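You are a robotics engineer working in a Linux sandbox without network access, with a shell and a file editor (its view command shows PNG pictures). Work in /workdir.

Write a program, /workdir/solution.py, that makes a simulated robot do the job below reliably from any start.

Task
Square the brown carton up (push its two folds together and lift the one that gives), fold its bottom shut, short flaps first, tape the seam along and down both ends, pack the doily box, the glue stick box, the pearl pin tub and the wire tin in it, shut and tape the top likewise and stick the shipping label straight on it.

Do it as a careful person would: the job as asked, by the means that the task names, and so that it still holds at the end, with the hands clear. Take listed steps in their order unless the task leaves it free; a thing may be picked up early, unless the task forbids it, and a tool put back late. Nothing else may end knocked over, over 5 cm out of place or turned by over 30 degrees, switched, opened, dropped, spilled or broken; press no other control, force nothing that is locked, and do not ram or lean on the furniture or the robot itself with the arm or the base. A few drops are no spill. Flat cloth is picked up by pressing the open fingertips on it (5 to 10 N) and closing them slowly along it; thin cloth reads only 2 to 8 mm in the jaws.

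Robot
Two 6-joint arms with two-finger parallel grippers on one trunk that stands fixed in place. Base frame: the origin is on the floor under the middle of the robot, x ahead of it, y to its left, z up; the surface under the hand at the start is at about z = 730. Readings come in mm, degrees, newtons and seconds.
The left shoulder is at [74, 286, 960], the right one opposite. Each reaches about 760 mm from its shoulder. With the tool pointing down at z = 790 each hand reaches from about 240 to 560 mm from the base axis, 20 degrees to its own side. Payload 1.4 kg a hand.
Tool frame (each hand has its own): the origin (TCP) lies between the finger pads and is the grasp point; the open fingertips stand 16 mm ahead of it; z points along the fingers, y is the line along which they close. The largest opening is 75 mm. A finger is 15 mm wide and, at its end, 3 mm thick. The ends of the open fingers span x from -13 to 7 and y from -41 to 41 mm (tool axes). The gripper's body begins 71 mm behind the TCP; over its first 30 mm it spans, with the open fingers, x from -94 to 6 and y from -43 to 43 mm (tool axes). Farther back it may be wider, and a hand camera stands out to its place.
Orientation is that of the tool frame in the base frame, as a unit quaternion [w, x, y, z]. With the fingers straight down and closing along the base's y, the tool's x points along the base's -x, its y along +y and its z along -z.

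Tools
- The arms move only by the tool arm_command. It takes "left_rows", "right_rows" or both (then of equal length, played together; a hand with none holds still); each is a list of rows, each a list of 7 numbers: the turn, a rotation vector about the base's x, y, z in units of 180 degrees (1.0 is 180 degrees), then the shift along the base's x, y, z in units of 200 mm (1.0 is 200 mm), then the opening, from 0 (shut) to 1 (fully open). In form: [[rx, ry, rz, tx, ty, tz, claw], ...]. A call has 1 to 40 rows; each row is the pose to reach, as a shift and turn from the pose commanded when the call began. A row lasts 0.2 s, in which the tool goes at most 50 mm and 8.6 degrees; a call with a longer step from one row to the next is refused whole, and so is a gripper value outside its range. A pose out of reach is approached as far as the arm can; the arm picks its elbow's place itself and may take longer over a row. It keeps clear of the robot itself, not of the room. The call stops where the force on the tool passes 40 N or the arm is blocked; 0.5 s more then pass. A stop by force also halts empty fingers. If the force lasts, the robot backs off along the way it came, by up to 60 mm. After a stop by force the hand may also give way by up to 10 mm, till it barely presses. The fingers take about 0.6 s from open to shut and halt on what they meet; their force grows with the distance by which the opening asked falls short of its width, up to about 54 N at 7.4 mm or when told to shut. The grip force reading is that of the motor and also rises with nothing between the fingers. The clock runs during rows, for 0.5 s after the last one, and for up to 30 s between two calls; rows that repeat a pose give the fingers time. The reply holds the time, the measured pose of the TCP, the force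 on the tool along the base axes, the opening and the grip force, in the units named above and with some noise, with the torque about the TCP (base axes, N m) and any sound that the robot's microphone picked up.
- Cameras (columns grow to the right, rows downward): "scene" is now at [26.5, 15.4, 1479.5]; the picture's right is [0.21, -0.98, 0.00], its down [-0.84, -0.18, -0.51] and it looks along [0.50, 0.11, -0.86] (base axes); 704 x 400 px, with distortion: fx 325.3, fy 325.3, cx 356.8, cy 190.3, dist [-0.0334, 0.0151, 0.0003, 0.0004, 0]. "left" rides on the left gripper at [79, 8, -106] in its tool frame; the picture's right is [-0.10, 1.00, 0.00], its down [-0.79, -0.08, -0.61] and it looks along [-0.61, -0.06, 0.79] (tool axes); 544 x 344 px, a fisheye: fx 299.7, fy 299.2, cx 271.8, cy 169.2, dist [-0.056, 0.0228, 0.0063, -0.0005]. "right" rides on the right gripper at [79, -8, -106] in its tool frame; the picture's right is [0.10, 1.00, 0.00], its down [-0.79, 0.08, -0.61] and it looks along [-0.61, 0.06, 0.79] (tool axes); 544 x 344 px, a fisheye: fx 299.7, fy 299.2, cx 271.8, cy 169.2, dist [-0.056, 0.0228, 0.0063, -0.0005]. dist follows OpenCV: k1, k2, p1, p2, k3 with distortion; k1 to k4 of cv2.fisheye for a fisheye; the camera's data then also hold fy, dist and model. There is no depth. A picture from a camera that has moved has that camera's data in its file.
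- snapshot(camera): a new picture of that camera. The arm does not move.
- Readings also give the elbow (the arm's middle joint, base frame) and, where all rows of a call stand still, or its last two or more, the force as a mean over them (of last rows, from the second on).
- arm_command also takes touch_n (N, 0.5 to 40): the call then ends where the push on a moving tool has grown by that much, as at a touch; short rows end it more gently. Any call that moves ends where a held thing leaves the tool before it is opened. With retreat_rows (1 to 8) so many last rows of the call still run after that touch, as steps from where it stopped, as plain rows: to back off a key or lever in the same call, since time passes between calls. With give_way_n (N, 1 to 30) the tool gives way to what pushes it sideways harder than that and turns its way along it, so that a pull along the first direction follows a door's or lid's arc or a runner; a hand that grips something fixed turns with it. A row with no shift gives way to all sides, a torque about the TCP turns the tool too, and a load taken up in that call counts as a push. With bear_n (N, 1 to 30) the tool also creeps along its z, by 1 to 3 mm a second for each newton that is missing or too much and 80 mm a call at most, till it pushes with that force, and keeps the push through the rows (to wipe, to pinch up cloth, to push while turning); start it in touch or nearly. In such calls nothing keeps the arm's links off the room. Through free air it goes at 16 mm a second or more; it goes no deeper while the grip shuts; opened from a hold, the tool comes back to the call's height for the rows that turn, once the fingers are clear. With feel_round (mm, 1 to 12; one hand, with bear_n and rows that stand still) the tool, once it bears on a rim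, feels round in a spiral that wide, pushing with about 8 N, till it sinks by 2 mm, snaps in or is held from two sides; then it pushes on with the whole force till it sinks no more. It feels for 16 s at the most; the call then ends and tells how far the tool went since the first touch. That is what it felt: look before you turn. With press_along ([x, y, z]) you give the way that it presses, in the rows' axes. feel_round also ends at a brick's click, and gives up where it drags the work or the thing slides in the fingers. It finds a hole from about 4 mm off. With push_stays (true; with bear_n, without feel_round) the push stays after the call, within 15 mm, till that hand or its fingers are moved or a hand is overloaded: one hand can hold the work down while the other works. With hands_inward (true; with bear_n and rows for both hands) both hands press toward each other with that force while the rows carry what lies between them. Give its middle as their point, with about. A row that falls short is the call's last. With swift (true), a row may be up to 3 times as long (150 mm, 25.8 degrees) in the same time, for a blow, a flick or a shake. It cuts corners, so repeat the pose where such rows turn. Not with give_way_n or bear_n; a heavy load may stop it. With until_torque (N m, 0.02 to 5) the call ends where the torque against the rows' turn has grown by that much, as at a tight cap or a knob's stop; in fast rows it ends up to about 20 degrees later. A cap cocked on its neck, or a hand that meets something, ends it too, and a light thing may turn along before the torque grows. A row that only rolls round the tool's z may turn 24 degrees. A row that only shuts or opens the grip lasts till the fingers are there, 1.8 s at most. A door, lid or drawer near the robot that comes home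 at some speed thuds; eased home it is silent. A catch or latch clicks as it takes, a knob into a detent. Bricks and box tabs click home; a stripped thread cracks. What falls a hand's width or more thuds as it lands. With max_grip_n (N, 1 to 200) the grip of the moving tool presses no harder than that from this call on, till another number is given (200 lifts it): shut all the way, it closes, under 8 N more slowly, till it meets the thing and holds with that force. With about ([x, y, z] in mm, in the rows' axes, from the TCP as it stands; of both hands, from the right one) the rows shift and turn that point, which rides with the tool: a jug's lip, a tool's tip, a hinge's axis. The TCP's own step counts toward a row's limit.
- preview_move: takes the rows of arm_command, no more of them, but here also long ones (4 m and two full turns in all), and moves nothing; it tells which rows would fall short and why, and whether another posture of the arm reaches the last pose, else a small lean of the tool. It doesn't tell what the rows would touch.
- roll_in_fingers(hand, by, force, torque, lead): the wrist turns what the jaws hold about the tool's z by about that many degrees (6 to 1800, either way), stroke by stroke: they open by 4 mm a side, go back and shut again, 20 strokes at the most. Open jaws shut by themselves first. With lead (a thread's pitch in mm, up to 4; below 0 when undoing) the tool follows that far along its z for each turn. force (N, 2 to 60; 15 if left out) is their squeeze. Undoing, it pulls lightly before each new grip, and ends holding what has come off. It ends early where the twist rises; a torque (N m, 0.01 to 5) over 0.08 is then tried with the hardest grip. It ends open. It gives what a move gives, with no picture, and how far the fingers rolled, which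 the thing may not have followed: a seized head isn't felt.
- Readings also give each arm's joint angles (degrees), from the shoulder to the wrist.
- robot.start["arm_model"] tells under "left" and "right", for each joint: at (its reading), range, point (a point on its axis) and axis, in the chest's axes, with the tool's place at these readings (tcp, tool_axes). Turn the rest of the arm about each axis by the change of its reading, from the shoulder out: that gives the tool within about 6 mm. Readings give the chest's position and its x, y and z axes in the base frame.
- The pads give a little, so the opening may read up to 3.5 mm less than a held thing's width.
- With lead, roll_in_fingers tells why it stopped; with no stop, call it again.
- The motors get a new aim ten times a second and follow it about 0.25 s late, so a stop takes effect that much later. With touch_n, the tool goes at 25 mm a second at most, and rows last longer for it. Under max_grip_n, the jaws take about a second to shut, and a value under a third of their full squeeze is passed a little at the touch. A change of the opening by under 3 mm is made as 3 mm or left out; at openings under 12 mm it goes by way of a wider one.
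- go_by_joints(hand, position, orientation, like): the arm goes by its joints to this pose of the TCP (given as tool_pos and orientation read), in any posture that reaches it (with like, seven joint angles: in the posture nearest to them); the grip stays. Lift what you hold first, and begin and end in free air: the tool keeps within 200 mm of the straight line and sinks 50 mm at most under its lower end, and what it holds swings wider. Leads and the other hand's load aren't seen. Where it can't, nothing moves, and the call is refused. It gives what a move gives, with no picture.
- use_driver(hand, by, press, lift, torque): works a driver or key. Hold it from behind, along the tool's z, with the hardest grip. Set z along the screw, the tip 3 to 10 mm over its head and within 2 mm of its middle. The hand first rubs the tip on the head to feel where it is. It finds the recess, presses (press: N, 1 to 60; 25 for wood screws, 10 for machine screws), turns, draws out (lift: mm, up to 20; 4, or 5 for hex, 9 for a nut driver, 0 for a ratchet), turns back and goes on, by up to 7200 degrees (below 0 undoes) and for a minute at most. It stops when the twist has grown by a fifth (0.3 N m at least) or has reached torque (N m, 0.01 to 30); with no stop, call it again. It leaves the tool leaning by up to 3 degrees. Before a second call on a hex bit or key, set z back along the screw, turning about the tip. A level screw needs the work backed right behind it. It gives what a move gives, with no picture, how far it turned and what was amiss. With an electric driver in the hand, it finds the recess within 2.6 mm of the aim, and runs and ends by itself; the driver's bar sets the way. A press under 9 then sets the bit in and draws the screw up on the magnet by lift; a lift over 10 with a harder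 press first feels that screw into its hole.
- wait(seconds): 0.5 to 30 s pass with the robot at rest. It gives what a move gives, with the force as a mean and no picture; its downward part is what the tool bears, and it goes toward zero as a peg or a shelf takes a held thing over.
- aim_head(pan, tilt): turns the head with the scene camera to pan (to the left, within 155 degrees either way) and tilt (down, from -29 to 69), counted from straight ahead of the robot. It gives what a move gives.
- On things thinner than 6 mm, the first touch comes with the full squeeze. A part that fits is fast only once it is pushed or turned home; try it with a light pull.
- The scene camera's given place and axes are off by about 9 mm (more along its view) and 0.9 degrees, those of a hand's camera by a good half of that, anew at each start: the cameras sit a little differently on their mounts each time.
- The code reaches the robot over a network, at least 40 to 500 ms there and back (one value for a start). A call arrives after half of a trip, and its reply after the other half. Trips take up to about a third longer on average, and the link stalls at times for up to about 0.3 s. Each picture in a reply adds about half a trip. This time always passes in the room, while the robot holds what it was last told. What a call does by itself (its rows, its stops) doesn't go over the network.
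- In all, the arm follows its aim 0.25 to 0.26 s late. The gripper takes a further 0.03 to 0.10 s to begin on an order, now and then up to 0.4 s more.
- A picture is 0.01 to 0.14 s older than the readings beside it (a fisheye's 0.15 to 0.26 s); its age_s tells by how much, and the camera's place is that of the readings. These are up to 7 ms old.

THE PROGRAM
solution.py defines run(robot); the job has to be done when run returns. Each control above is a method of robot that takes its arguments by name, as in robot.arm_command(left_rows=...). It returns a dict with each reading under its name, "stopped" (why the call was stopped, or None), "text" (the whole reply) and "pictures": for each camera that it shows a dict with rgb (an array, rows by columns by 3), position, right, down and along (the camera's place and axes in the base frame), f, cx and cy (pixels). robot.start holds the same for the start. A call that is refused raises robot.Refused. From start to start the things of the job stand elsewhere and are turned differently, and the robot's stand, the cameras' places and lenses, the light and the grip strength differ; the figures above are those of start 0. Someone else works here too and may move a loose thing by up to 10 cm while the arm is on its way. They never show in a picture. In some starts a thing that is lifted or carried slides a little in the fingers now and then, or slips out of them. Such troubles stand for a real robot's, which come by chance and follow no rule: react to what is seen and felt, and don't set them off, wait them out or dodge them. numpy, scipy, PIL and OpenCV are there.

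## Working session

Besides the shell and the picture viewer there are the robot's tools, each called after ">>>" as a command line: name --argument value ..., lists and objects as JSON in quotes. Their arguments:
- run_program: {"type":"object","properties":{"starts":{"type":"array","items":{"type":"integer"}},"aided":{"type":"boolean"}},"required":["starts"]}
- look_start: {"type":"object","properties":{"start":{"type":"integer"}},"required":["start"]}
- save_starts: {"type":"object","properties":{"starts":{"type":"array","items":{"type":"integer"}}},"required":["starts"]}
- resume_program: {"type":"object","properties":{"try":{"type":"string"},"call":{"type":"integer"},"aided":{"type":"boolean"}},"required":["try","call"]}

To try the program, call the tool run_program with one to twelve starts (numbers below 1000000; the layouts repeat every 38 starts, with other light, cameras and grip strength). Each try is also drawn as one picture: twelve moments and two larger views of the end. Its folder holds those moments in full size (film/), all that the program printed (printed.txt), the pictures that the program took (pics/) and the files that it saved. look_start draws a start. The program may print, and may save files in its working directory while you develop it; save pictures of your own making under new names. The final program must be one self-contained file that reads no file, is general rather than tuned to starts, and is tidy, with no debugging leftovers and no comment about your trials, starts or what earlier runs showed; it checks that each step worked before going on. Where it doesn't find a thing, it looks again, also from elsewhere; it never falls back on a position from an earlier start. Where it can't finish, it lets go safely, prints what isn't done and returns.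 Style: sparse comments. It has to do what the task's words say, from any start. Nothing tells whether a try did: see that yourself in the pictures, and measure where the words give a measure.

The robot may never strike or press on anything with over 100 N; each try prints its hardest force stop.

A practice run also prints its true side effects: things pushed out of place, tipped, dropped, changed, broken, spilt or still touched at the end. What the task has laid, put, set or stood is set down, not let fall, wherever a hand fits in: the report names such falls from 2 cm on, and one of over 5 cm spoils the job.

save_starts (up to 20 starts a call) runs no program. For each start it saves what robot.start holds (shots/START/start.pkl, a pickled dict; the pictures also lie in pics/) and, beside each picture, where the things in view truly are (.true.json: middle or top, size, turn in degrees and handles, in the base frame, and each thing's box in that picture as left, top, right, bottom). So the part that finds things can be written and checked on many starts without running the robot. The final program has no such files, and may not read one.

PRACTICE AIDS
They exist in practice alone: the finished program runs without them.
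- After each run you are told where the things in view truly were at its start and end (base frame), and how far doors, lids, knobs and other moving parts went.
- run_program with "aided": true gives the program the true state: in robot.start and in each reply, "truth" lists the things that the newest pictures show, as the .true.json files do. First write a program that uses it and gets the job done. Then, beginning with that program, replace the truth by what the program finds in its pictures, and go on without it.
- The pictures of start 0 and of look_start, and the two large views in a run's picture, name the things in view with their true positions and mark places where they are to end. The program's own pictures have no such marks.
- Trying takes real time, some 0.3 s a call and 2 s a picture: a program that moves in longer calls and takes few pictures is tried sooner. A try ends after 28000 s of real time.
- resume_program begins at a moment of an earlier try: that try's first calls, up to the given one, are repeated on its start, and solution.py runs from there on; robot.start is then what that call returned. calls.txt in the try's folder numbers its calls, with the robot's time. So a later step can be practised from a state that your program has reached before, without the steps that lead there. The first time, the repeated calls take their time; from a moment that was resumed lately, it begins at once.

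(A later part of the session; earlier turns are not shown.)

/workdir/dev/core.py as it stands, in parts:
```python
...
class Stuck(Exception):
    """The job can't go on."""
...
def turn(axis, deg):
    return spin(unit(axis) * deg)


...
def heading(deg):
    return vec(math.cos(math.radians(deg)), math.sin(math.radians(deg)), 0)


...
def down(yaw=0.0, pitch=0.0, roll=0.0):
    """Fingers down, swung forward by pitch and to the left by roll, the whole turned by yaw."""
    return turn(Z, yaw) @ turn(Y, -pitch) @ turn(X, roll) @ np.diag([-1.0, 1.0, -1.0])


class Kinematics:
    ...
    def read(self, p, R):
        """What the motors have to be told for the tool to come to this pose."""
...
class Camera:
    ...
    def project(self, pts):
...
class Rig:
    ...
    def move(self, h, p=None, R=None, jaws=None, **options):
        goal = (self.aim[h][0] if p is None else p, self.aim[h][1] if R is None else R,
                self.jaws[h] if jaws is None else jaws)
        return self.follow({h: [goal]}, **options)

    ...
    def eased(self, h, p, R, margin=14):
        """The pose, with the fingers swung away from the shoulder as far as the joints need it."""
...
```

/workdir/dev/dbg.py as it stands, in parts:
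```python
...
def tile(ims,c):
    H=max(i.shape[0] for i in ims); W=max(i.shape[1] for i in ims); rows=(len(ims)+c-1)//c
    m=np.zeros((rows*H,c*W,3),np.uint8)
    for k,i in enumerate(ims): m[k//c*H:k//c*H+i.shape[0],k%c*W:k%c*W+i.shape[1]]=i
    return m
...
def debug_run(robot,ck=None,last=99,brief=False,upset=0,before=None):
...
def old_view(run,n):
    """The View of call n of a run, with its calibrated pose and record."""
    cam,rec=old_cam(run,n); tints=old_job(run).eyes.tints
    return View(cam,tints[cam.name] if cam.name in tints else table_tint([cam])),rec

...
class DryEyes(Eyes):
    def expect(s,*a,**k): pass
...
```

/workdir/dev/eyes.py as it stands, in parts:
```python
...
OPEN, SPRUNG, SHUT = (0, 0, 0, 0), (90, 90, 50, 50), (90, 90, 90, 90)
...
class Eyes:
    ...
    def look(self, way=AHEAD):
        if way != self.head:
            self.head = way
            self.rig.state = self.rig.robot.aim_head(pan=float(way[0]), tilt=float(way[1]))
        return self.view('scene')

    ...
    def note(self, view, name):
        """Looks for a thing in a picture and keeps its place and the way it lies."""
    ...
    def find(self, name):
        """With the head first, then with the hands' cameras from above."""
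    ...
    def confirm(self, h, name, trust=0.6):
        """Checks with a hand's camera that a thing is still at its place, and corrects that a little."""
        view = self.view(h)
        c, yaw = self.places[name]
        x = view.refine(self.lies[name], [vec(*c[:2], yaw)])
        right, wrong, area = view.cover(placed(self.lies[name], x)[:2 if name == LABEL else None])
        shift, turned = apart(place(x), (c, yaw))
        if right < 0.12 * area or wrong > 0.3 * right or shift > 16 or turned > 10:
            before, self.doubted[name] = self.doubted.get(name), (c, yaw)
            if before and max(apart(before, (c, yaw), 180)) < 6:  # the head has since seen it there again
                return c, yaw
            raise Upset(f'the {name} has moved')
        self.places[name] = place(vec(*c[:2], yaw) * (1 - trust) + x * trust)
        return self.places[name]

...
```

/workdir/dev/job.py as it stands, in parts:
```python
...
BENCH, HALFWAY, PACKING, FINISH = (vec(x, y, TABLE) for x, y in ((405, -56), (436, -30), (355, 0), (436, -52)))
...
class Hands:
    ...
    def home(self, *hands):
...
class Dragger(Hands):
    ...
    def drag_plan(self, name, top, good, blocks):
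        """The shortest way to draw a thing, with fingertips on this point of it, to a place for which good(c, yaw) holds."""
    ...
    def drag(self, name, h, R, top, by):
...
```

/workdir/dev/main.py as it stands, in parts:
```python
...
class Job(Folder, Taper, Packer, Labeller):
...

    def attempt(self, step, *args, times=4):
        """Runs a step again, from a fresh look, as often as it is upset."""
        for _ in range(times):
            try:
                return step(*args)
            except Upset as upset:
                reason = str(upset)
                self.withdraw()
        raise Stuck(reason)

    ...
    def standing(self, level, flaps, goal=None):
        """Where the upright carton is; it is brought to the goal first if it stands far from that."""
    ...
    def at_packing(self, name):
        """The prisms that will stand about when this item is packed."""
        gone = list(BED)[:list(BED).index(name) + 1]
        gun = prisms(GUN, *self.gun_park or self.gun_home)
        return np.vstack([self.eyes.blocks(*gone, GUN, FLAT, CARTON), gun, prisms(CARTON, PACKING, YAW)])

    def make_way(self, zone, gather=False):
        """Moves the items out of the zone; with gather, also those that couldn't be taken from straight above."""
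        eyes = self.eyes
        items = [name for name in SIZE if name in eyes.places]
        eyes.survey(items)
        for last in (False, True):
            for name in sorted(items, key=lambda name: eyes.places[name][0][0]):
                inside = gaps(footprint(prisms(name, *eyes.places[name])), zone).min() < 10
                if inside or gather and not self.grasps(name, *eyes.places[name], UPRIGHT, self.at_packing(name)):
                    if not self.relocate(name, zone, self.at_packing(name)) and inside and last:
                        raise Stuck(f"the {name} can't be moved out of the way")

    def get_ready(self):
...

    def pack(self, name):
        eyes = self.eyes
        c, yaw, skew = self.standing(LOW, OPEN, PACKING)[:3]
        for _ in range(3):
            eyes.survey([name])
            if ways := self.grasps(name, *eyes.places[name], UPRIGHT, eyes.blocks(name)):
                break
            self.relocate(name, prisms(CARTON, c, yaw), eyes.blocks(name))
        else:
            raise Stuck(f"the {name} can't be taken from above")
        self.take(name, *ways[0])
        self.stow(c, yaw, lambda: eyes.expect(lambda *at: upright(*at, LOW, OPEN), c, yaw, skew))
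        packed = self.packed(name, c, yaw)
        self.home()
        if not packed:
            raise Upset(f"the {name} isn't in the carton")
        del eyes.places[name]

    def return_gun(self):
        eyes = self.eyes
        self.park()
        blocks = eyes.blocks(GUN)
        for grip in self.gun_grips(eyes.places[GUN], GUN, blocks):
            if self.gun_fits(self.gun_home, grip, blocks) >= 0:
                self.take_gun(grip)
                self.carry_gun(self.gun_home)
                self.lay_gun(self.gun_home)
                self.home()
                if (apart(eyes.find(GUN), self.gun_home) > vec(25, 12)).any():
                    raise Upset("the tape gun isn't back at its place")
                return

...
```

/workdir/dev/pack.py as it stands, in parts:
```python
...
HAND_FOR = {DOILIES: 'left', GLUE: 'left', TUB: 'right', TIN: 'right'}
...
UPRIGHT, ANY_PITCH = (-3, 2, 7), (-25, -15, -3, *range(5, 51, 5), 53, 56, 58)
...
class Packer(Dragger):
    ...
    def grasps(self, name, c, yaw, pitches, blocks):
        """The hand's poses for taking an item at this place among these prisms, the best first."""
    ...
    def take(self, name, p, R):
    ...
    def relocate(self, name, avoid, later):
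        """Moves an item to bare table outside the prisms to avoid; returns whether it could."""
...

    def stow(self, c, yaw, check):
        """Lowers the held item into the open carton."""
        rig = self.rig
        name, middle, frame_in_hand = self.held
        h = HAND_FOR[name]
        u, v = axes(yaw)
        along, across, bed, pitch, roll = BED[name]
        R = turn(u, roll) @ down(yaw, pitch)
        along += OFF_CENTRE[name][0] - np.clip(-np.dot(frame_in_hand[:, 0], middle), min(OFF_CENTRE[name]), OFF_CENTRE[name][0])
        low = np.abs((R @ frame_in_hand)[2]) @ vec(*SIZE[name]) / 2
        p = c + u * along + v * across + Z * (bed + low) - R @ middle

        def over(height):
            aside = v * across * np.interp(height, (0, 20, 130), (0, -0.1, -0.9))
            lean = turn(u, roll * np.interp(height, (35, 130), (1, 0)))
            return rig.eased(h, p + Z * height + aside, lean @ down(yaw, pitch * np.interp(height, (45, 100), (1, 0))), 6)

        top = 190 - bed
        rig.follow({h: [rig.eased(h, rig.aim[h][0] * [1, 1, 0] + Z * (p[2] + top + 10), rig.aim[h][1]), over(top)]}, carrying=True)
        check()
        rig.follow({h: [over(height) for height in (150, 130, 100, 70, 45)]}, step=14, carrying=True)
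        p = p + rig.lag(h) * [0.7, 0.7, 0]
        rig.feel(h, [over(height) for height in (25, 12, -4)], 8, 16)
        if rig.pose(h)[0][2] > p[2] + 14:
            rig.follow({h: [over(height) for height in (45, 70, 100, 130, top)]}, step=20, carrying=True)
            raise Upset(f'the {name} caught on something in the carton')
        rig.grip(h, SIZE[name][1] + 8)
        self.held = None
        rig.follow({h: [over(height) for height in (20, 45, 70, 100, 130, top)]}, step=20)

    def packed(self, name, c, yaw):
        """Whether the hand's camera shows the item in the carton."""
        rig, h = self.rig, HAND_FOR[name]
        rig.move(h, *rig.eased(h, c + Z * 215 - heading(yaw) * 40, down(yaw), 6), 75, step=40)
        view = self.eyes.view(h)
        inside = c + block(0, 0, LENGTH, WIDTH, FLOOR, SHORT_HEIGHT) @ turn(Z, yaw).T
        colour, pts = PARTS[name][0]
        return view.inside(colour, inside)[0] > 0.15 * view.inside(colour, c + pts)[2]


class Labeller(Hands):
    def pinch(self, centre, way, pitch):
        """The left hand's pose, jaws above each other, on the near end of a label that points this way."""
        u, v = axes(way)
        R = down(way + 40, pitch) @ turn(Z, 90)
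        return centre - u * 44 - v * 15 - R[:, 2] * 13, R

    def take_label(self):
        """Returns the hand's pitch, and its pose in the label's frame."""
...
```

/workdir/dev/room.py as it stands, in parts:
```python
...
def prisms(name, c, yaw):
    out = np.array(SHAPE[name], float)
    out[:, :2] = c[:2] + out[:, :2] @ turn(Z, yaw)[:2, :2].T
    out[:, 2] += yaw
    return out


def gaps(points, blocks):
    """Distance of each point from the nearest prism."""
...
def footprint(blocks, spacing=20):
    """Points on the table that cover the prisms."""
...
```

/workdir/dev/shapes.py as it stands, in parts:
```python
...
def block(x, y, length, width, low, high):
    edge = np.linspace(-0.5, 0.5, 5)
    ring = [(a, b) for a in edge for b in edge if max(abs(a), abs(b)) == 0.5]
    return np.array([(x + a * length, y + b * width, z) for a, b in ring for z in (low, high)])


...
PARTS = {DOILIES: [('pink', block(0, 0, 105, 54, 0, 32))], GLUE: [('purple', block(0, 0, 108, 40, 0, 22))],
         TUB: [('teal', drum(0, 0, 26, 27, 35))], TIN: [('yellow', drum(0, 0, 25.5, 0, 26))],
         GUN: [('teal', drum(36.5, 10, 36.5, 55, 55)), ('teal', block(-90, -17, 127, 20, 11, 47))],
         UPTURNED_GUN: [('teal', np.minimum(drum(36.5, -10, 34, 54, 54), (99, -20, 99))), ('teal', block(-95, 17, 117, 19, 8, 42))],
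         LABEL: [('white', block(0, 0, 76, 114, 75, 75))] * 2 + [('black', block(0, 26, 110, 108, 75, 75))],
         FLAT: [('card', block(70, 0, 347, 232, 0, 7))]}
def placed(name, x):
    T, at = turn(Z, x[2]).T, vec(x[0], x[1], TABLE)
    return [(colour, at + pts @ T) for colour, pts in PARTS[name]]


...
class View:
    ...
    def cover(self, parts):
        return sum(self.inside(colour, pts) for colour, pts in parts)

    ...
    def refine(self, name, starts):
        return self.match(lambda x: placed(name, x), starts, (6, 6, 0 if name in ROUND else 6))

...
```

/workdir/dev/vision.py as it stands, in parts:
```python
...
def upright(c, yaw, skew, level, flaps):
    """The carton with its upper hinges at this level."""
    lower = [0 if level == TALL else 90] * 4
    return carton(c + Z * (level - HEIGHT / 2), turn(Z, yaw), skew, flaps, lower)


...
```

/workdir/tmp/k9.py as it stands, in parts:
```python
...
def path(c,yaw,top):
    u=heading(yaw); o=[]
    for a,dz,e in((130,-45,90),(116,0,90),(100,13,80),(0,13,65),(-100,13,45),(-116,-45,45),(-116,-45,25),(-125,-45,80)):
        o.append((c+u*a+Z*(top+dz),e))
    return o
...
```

```bash
cd /workdir/dev; cat > ../tmp/t_conf.py <<'E'
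import sys; sys.path.insert(0,'/workdir/dev')
from dbg import *
ims=[]
for n,x0 in ((276,(636.5,-443.5,127.4)),(286,(630.2,-433.8,126.5)),(312,(580.4,-346.7,126.5)),(337,(466.6,-487.9,56.2))):
    view,rec=old_view('104_5',n); t=rec['truth']['teal tape gun']
    x=view.refine(UPTURNED_GUN,[vec(*x0)]); right,wrong,area=view.cover(placed(UPTURNED_GUN,x))
    print(n,x,'true',t['centre'],t['yaw'],right/area,wrong/right)
    im=np.ascontiguousarray(view.cam.rgb[...,::-1])
    for col,pts in placed(UPTURNED_GUN,x): cv2.polylines(im,[cv2.convexHull(view.cam.project(pts).astype(np.int32))],True,(0,0,255),1)
    ims.append(im)
cv2.imwrite('/workdir/tmp/a.png',tile(ims,2))
E
python3 ../tmp/t_conf.py
```

```text
276 [ 638.6 -445.4  124.6] true [628.0, -450.0, 757.0] 128.0 0.555758695680315 0.42451618385026707
286 [ 638.1 -445.6  124.6] true [628.0, -450.0, 757.0] 128.0 0.5537151188522481 0.44275529732991276
312 [ 583.4 -356.1  126.9] true [577.0, -360.0, 757.0] 128.0 0.22873299958341936 0.39003118073648246
337 [ 471.9 -482.1   56.6] true [455.0, -495.0, 757.0] 61.0 0.610616539155053 0.05691730900193338
```

View /workdir/tmp/a.png

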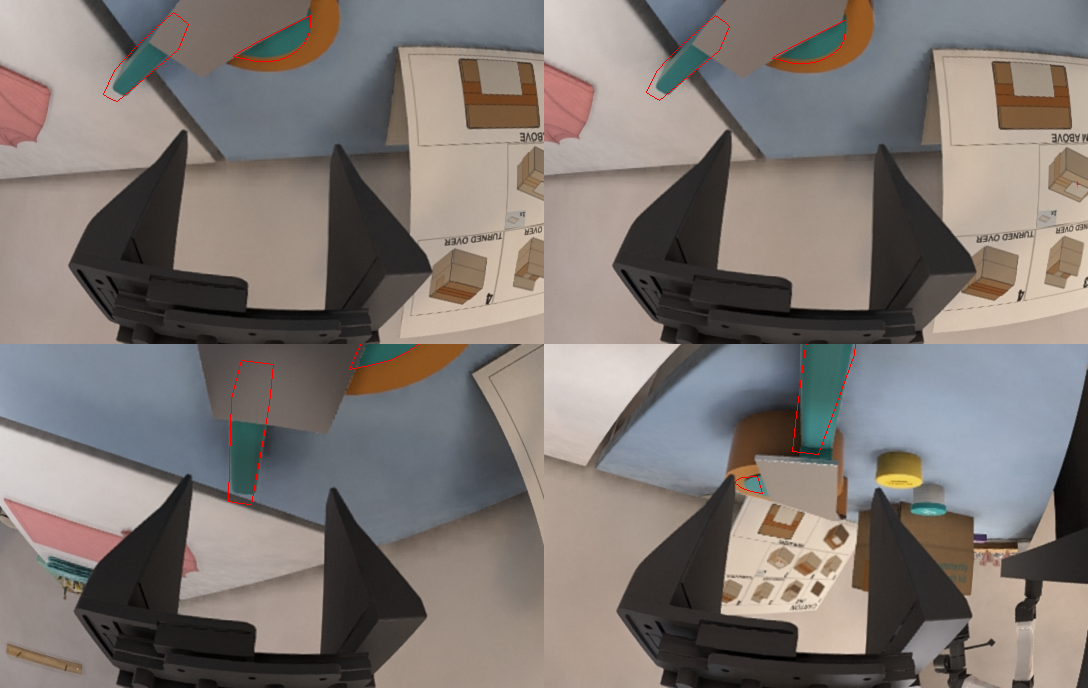

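```bash
cd /workdir/dev; python3 - <<'E'
s=open('eyes.py').read()
s=s.replace("""        if right < 0.12 * area or wrong > 0.3 * right or shift > 16 or turned > 10:""",
"""        if right < 0.12 * area or wrong > (0.3 if self.lies[name] == name else 0.6) * right or shift > 16 or turned > 10:""")
open('eyes.py','w').write(s)

s=open('pack.py').read()
s=s.replace("""    def stow(self, c, yaw, check):""","""    def draw_out(self, name):
        \"\"\"Draws an item that can't be picked up well to where it can; returns whether it could.\"\"\"
        blocks = self.eyes.blocks(name)
        for pitches in (UPRIGHT, ANY_PITCH[::2]):
            if plan := self.drag_plan(name, self.eyes.places[name][0] + Z * SIZE[name][2],
                                      lambda *at: self.grasps(name, *at, pitches, blocks), blocks):
                self.drag(name, *plan)
                self.home()
                return True
        return False

    def stow(self, c, yaw, check):""")
open('pack.py','w').write(s)

s=open('main.py').read()
s=s.replace("""        for last in (False, True):
            for name in sorted(items, key=lambda name: eyes.places[name][0][0]):
                inside = gaps(footprint(prisms(name, *eyes.places[name])), zone).min() < 10
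                if inside or gather and not self.grasps(name, *eyes.places[name], UPRIGHT, self.at_packing(name)):
                    if not self.relocate(name, zone, self.at_packing(name)) and inside and last:
                        raise Stuck(f"the {name} can't be moved out of the way")
""","""        for last in (False, True):
            for name in sorted(items, key=lambda name: eyes.places[name][0][0]):
                inside = gaps(footprint(prisms(name, *eyes.places[name])), zone).min() < 10
                if inside or gather and not self.grasps(name, *eyes.places[name], UPRIGHT, self.at_packing(name)):
                    if not self.relocate(name, zone, self.at_packing(name)) and inside and last:
                        raise (Upset if self.draw_out(name) else Stuck)(f"the {name} can't be moved out of the way")
""")
old=s[s.index("    def pack(self, name):"):s.index("    def return_gun")]
new='''    def pack(self, name):
        eyes = self.eyes
        for _ in range(6):
            c, yaw, skew = self.standing(LOW, OPEN, PACKING)[:3]
            if not eyes.note(eyes.look(), name) or gaps(eyes.places[name][0], prisms(CARTON, c, yaw)) < 12:
                if self.packed(name, c, yaw):
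                    return
                eyes.find(name)
            if ways := self.grasps(name, *eyes.places[name], UPRIGHT, eyes.blocks(name)):
                self.take(name, *ways[0])
                self.stow(c, yaw, lambda: eyes.expect(lambda *at: upright(*at, LOW, OPEN), c, yaw, skew))
                if self.packed(name, c, yaw):
                    return
            elif not self.relocate(name, prisms(CARTON, c, yaw), eyes.blocks(name)) and not self.draw_out(name):
                break
        raise Stuck(f"the {name} can't be brought into the carton")

'''
s=s.replace(old,new)
s=s.replace("def attempt(self, step, *args, times=4):","def attempt(self, step, *args, times=7):")
open('main.py','w').write(s)

s=open('pack.py').read()
old=s[s.index("    def packed(self"):s.index("class Labeller")]
new='''    def packed(self, name, c, yaw):
        """Whether the hand's camera shows the item in the carton; if so, it is struck off the things on the table."""
        rig, h = self.rig, HAND_FOR[name]
        rig.move(h, *rig.eased(h, c + Z * 215 - heading(yaw) * 40, down(yaw), 6), 75, step=40)
        view = self.eyes.view(h)
        self.home(h)
        inside = c + block(0, 0, LENGTH, WIDTH, FLOOR, SHORT_HEIGHT) @ turn(Z, yaw).T
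        colour, pts = PARTS[name][0]
        if view.inside(colour, inside)[0] > 0.15 * view.inside(colour, c + pts)[2]:
            del self.eyes.places[name]
        return name not in self.eyes.places


'''
s=s.replace(old,new)
open('pack.py','w').write(s)
E
cat > ../solution.py <<'E'
import sys; sys.path.insert(0,'/workdir/dev')
from dbg import *
def run(robot):
    def before(job):
        job.eyes.lies={n:n for n in job.eyes.places}; job.held=None
    debug_run(robot,'101_6/8',last=8,upset=308,before=before)
E
grep "^==\|!!" ../runs/101_start6/log.txt ../runs/101_start13/log.txt | cut -c1-200
```

```text
../runs/101_start6/log.txt:== 0 finding the things call 0 t0 | c[428, -118, 732] y-79 t0 lw=2
../runs/101_start6/log.txt:== 1 squaring the carton up call 62 t86 | c[428, -118, 732] y-79 t0 lw=2
../runs/101_start6/log.txt:== 2 standing the carton up call 103 t181 | c[383, -34, 732] y-87 t0 lw=84
../runs/101_start6/log.txt:== 3 folding the bottom shut call 115 t209 | c[346, -96, 846] y-46 t90 lw=79
../runs/101_start6/log.txt:== 4 getting the tape gun ready call 151 t284 | c[358, -111, 846] y-47 t90 bbf=50 fbf=53 ftf=2 lbf=89 lw=87 rbf=89
../runs/101_start6/log.txt:== 5 taping the bottom call 192 t366 | c[358, -111, 846] y-47 t90 bbf=50 fbf=53 ftf=2 lbf=89 lw=87 rbf=89
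../runs/101_start6/log.txt:== 6 turning the carton over call 248 t500 | c[358, -115, 846] y-46 t90 bbf=90 fbf=90 ftf=2 lbf=90 lw=87 rbf=90
../runs/101_start6/log.txt:== 7 packing the glue stick box call 269 t553 | c[411, 45, 777] y-46 t90 bbf=90 fbf=90 lbf=90 lw=87 rbf=90
../runs/101_start6/log.txt:== 8 packing the doily box call 289 t593 | c[420, 39, 777] y-48 t90 bbf=90 fbf=90 lbf=90 lw=87 rbf=90 | glue -5,39,18 y3 t0
../runs/101_start6/log.txt:!! #294 Upset the doily box has moved confirm:121<take:43
../runs/101_start6/log.txt:!! #308 Upset stopped in row 1 (left hand): the held thing left the tool; the commanded pose is now the measured one stow:149<pack:212
../runs/101_start6/log.txt:!! #323 Stuck the doily box can't be taken from above pack:210<attempt:14
../runs/101_start13/log.txt:== 0 finding the things call 0 t0 | c[412, -67, 732] y-62 t0
../runs/101_start13/log.txt:== 1 squaring the carton up call 62 t85 | c[412, -67, 732] y-62 t0 lw=2
../runs/101_start13/log.txt:== 2 standing the carton up call 103 t181 | c[368, -26, 732] y-88 t0 lw=81
../runs/101_start13/log.txt:== 3 folding the bottom shut call 117 t211 | c[345, -97, 846] y-45 t90 lw=79
../runs/101_start13/log.txt:== 4 getting the tape gun ready call 153 t286 | c[360, -107, 846] y-44 t90 bbf=50 fbf=53 lbf=89 lw=87 rbf=90
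../runs/101_start13/log.txt:== 5 taping the bottom call 194 t369 | c[360, -107, 846] y-44 t90 bbf=50 fbf=53 lbf=89 lw=87 rbf=90
../runs/101_start13/log.txt:== 6 turning the carton over call 250 t504 | c[368, -112, 846] y-41 t90 bbf=90 btf=-2 fbf=90 lbf=90 lw=87 rbf=90
../runs/101_start13/log.txt:== 7 packing the glue stick box call 271 t556 | c[403, 49, 777] y-46 t90 bbf=90 fbf=90 lbf=90 lw=87 rbf=90
../runs/101_start13/log.txt:== 8 packing the doily box call 291 t597 | c[405, 49, 777] y-46 t90 bbf=90 fbf=90 lbf=90 lw=87 rbf=90 | glue -17,42,18 y0 t0
../runs/101_start13/log.txt:!! #302 Upset stopped in row 7 (left hand): the held thing left the tool; the commanded pose is now the measured one stow:149<pack:212
../runs/101_start13/log.txt:!! #353 Stuck the doily box can't be taken from above pack:210<attempt:14
```

>>> resume_program --try "101_start6" --call 308 --aided true

```text
start 6: the program ran to its end; ended at 690 s after 36 calls; force stops 0; side effects: none; picture: runs/105_start6/film.png
truly, at the start (base frame, mm): brown carton middle [428.0, -118.0, 732.0], turned -79.0 degrees; doily box middle [341.0, 159.0, 746.0], turned 22.0 degrees; brown carton inside top [389.0, -125.0, 803.0], turned -79.0 degrees; glue stick box middle [407.0, 292.0, 741.0], turned -25.0 degrees; pearl pin tub middle [703.0, -320.0, 747.0], turned -118.0 degrees; wire tin middle [748.0, -397.0, 743.0], turned -61.0 degrees; shipping label middle [580.0, 295.0, 805.0], turned -113.0 degrees; brown carton back bottom flap middle [375.0, -271.0, 741.0], turned to 0.0 degrees (shut 90.0, open 0.0); brown carton back wall middle [455.0, -255.0, 741.0], turned to 178.0 degrees (shut 90.0, open 0.0); brown carton back top flap middle [535.0, -239.0, 741.0], turned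 to 0.0 degrees (shut 90.0, open 0.0); brown carton front bottom flap middle [348.0, -134.0, 732.0], turned to 0.0 degrees (shut 90.0, open 0.0); brown carton left bottom flap middle [346.0, -103.0, 738.0], turned to 0.0 degrees (shut 90.0, open 0.0); brown carton left wall middle [422.0, -88.0, 738.0], turned to 2.0 degrees (shut 90.0, open 0.0); teal tape gun middle [497.0, -482.0, 759.0], turned 16.0 degrees; brown carton front top flap middle [507.0, -102.0, 732.0], turned to 0.0 degrees (shut 90.0, open 0.0); brown carton left top flap middle [498.0, -73.0, 738.0], turned to 0.0 degrees (shut 90.0, open 0.0)
truly, at the end (base frame, mm): brown carton middle [421.0, 40.0, 777.0], turned -48.0 degrees; doily box middle [341.0, -3.0, 753.0], turned -48.0 degrees; brown carton inside top [367.0, -8.0, 738.0], turned -48.0 degrees; glue stick box middle [396.0, 19.0, 748.0], turned -45.0 degrees; pearl pin tub middle [485.0, -266.0, 747.0], turned -158.0 degrees; wire tin middle [449.0, -305.0, 743.0], turned -54.0 degrees; shipping label middle [580.0, 295.0, 805.0], turned -113.0 degrees; doily ruffle middle [285.0, 504.0, 769.0], turned 31.0 degrees; doily ruffle middle [202.0, 488.0, 769.0], turned -16.0 degrees; ribbon bow middle [390.0, 524.0, 762.0], turned 101.0 degrees; doily ruffle middle [268.0, 588.0, 769.0], turned -110.0 degrees; doily ruffle middle [186.0, 572.0, 769.0], turned -157.0 degrees; pick board middle [277.0, 546.0, 743.0], turned -79.0 degrees; doily ruffle middle [351.0, 604.0, 769.0], turned -63.0 degrees; teal tape gun middle [477.0, -460.0, 759.0], turned 55.0 degrees; brown carton left top flap middle [301.0, 66.0, 855.0], turned to -1.4 degrees (shut 90.0, open 0.0)
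truly, parts that move: brown carton back bottom flap turns from 90 (shut) to 0 (open) degrees: 0 at the start, -1.2 to 90.3 on the way, 90 at the end; brown carton back wall turns from 90 (shut) to 0 (open) degrees: 178 at the start, 45 to 178 on the way, 92.7 at the end; brown carton back top flap turns from 90 (shut) to 0 (open) degrees: 0 at the start, -1.5 to 1.5 on the way, 1.2 at the end; brown carton front bottom flap turns from 90 (shut) to 0 (open) degrees: 0 at the start, 0 to 90.4 on the way, 90.1 at the end; brown carton left bottom flap turns from 90 (shut) to 0 (open) degrees: 0 at the start, -5.3 to 98 on the way, 89.8 at the end; brown carton left wall turns from 90 (shut) to 0 (open) degrees: 2 at the start, 2 to 135 on the way, 87.3 at the end; brown carton front top flap turns from 90 (shut) to 0 (open) degrees: 0 at the start, -1.3 to 4.7 on the way, 1.1 at the end; brown carton left top flap turns from 90 (shut) to 0 (open) degrees: 0 at the start, -2.7 to 0 on the way, -1.4 at the end
== 8 packing the doily box call 312 t630 | c[420, 39, 777] y-48 t90 bbf=90 fbf=90 lbf=90 lw=87 rbf=90 | glue -5,39,18 y3 t0
  #321 take:58<pack:232  L [277.1 197.3 786. ] F[-0.1 -0.3 -0.7] o46.0  stopped in row 3 (left hand): the held thing left the tool; the commanded pose is now the measured one 
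!! #321 Upset stopped in row 3 (left hand): the held thing left the tool; the commanded pose is now the measured one take:58<pack:232
== 9 packing the wire tin call 344 t690 | c[421, 40, 777] y-48 t90 bbf=90 fbf=90 lbf=90 lw=87 rbf=90 | doily -25,-17,23 y0 t3 | glue -5,39,18 y3 t0
```

```bash
cd /workdir; sed -i "s#'101_6/8',last=8,upset=308#'101_13/8',last=8,upset=302#" solution.py; cat solution.py
```

```text
import sys; sys.path.insert(0,'/workdir/dev')
from dbg import *
def run(robot):
    def before(job):
        job.eyes.lies={n:n for n in job.eyes.places}; job.held=None
    debug_run(robot,'101_13/8',last=8,upset=302,before=before)
```

>>> resume_program --try "101_start13" --call 302 --aided true

```text
start 13: the program ran to its end; ended at 690 s after 38 calls; force stops 0; side effects: none; picture: runs/106_start13/film.png
truly, at the start (base frame, mm): brown carton middle [412.0, -67.0, 732.0], turned -62.0 degrees; doily box middle [299.0, 249.0, 746.0], turned -45.0 degrees; brown carton inside top [377.0, -85.0, 803.0], turned -62.0 degrees; glue stick box middle [485.0, 130.0, 741.0], turned -23.0 degrees; pearl pin tub middle [684.0, -189.0, 747.0], turned -91.0 degrees; wire tin middle [700.0, -291.0, 743.0], turned -65.0 degrees; shipping label middle [604.0, 332.0, 805.0], turned -95.0 degrees; doily ruffle middle [285.0, 574.0, 769.0], turned 31.0 degrees; ribbon bow middle [390.0, 595.0, 762.0], turned 101.0 degrees; doily ruffle middle [202.0, 558.0, 769.0], turned -16.0 degrees; brown carton back bottom flap middle [404.0, -228.0, 741.0], turned to 0.0 degrees (shut 90.0, open 0.0); doily ruffle middle [268.0, 659.0, 769.0], turned -110.0 degrees; doily ruffle middle [351.0, 675.0, 769.0], turned -63.0 degrees; brown carton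 front bottom flap middle [340.0, -104.0, 732.0], turned to 0.0 degrees (shut 90.0, open 0.0); brown carton left bottom flap middle [329.0, -76.0, 738.0], turned to 0.0 degrees (shut 90.0, open 0.0); pick board middle [277.0, 617.0, 743.0], turned -79.0 degrees
truly, at the end (base frame, mm): brown carton middle [406.0, 49.0, 777.0], turned -46.0 degrees; doily box middle [327.0, 6.0, 753.0], turned 135.0 degrees; brown carton inside top [354.0, -1.0, 738.0], turned -46.0 degrees; glue stick box middle [375.0, 38.0, 748.0], turned -46.0 degrees; pearl pin tub middle [475.0, -258.0, 747.0], turned -95.0 degrees; wire tin middle [412.0, -322.0, 743.0], turned -69.0 degrees; shipping label middle [604.0, 332.0, 805.0], turned -95.0 degrees; doily ruffle middle [285.0, 574.0, 769.0], turned 31.0 degrees; doily ruffle middle [202.0, 558.0, 769.0], turned -16.0 degrees; ribbon bow middle [390.0, 595.0, 762.0], turned 101.0 degrees; doily ruffle middle [268.0, 659.0, 769.0], turned -110.0 degrees; doily ruffle middle [186.0, 643.0, 769.0], turned -157.0 degrees; pick board middle [277.0, 617.0, 743.0], turned -79.0 degrees; doily ruffle middle [351.0, 675.0, 769.0], turned -63.0 degrees; teal tape gun middle [531.0, -410.0, 759.0], turned 60.0 degrees; brown carton left top flap middle [286.0, 70.0, 855.0], turned to 0.0 degrees (shut 90.0, open 0.0)
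truly, parts that move: brown carton back bottom flap turns from 90 (shut) to 0 (open) degrees: 0 at the start, -1.4 to 90.3 on the way, 90 at the end; brown carton front bottom flap turns from 90 (shut) to 0 (open) degrees: 0 at the start, 0 to 90.4 on the way, 90.1 at the end; brown carton left bottom flap turns from 90 (shut) to 0 (open) degrees: 0 at the start, -5.6 to 94.6 on the way, 89.8 at the end; brown carton left top flap turns from 90 (shut) to 0 (open) degrees: 0 at the start, 0 to 0 on the way, 0 at the end; brown carton left wall turns from 90 (shut) to 0 (open) degrees: 2 at the start, 2 to 135 on the way, 87.2 at the end; brown carton front top flap turns from 90 (shut) to 0 (open) degrees: 0 at the start, -1.3 to 1.7 on the way, 0.2 at the end; brown carton back top flap turns from 90 (shut) to 0 (open) degrees: 0 at the start, -2.2 to 1.8 on the way, 1.2 at the end; brown carton back wall turns from 90 (shut) to 0 (open) degrees: 178 at the start, 45 to 178 on the way, 92.8 at the end
== 8 packing the doily box call 306 t623 | c[406, 49, 777] y-46 t90 bbf=90 fbf=90 lbf=90 lw=87 rbf=90 | glue -17,40,18 y0 t0
== 9 packing the wire tin call 340 t689 | c[406, 49, 777] y-46 t90 bbf=90 fbf=90 lbf=90 lw=87 rbf=90 | doily -27,-15,23 y1 t4 | glue -17,42,18 y0 t0
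```

```bash
cd /workdir; cat > full.py <<'E'
import sys; sys.path.insert(0,'/workdir/dev')
from dbg import *
def run(robot): debug_run(robot,brief=True)
E
cp full.py solution.py; rm -rf dev_bak_106; cp -r dev dev_bak_106
```

```text
(no output)
```

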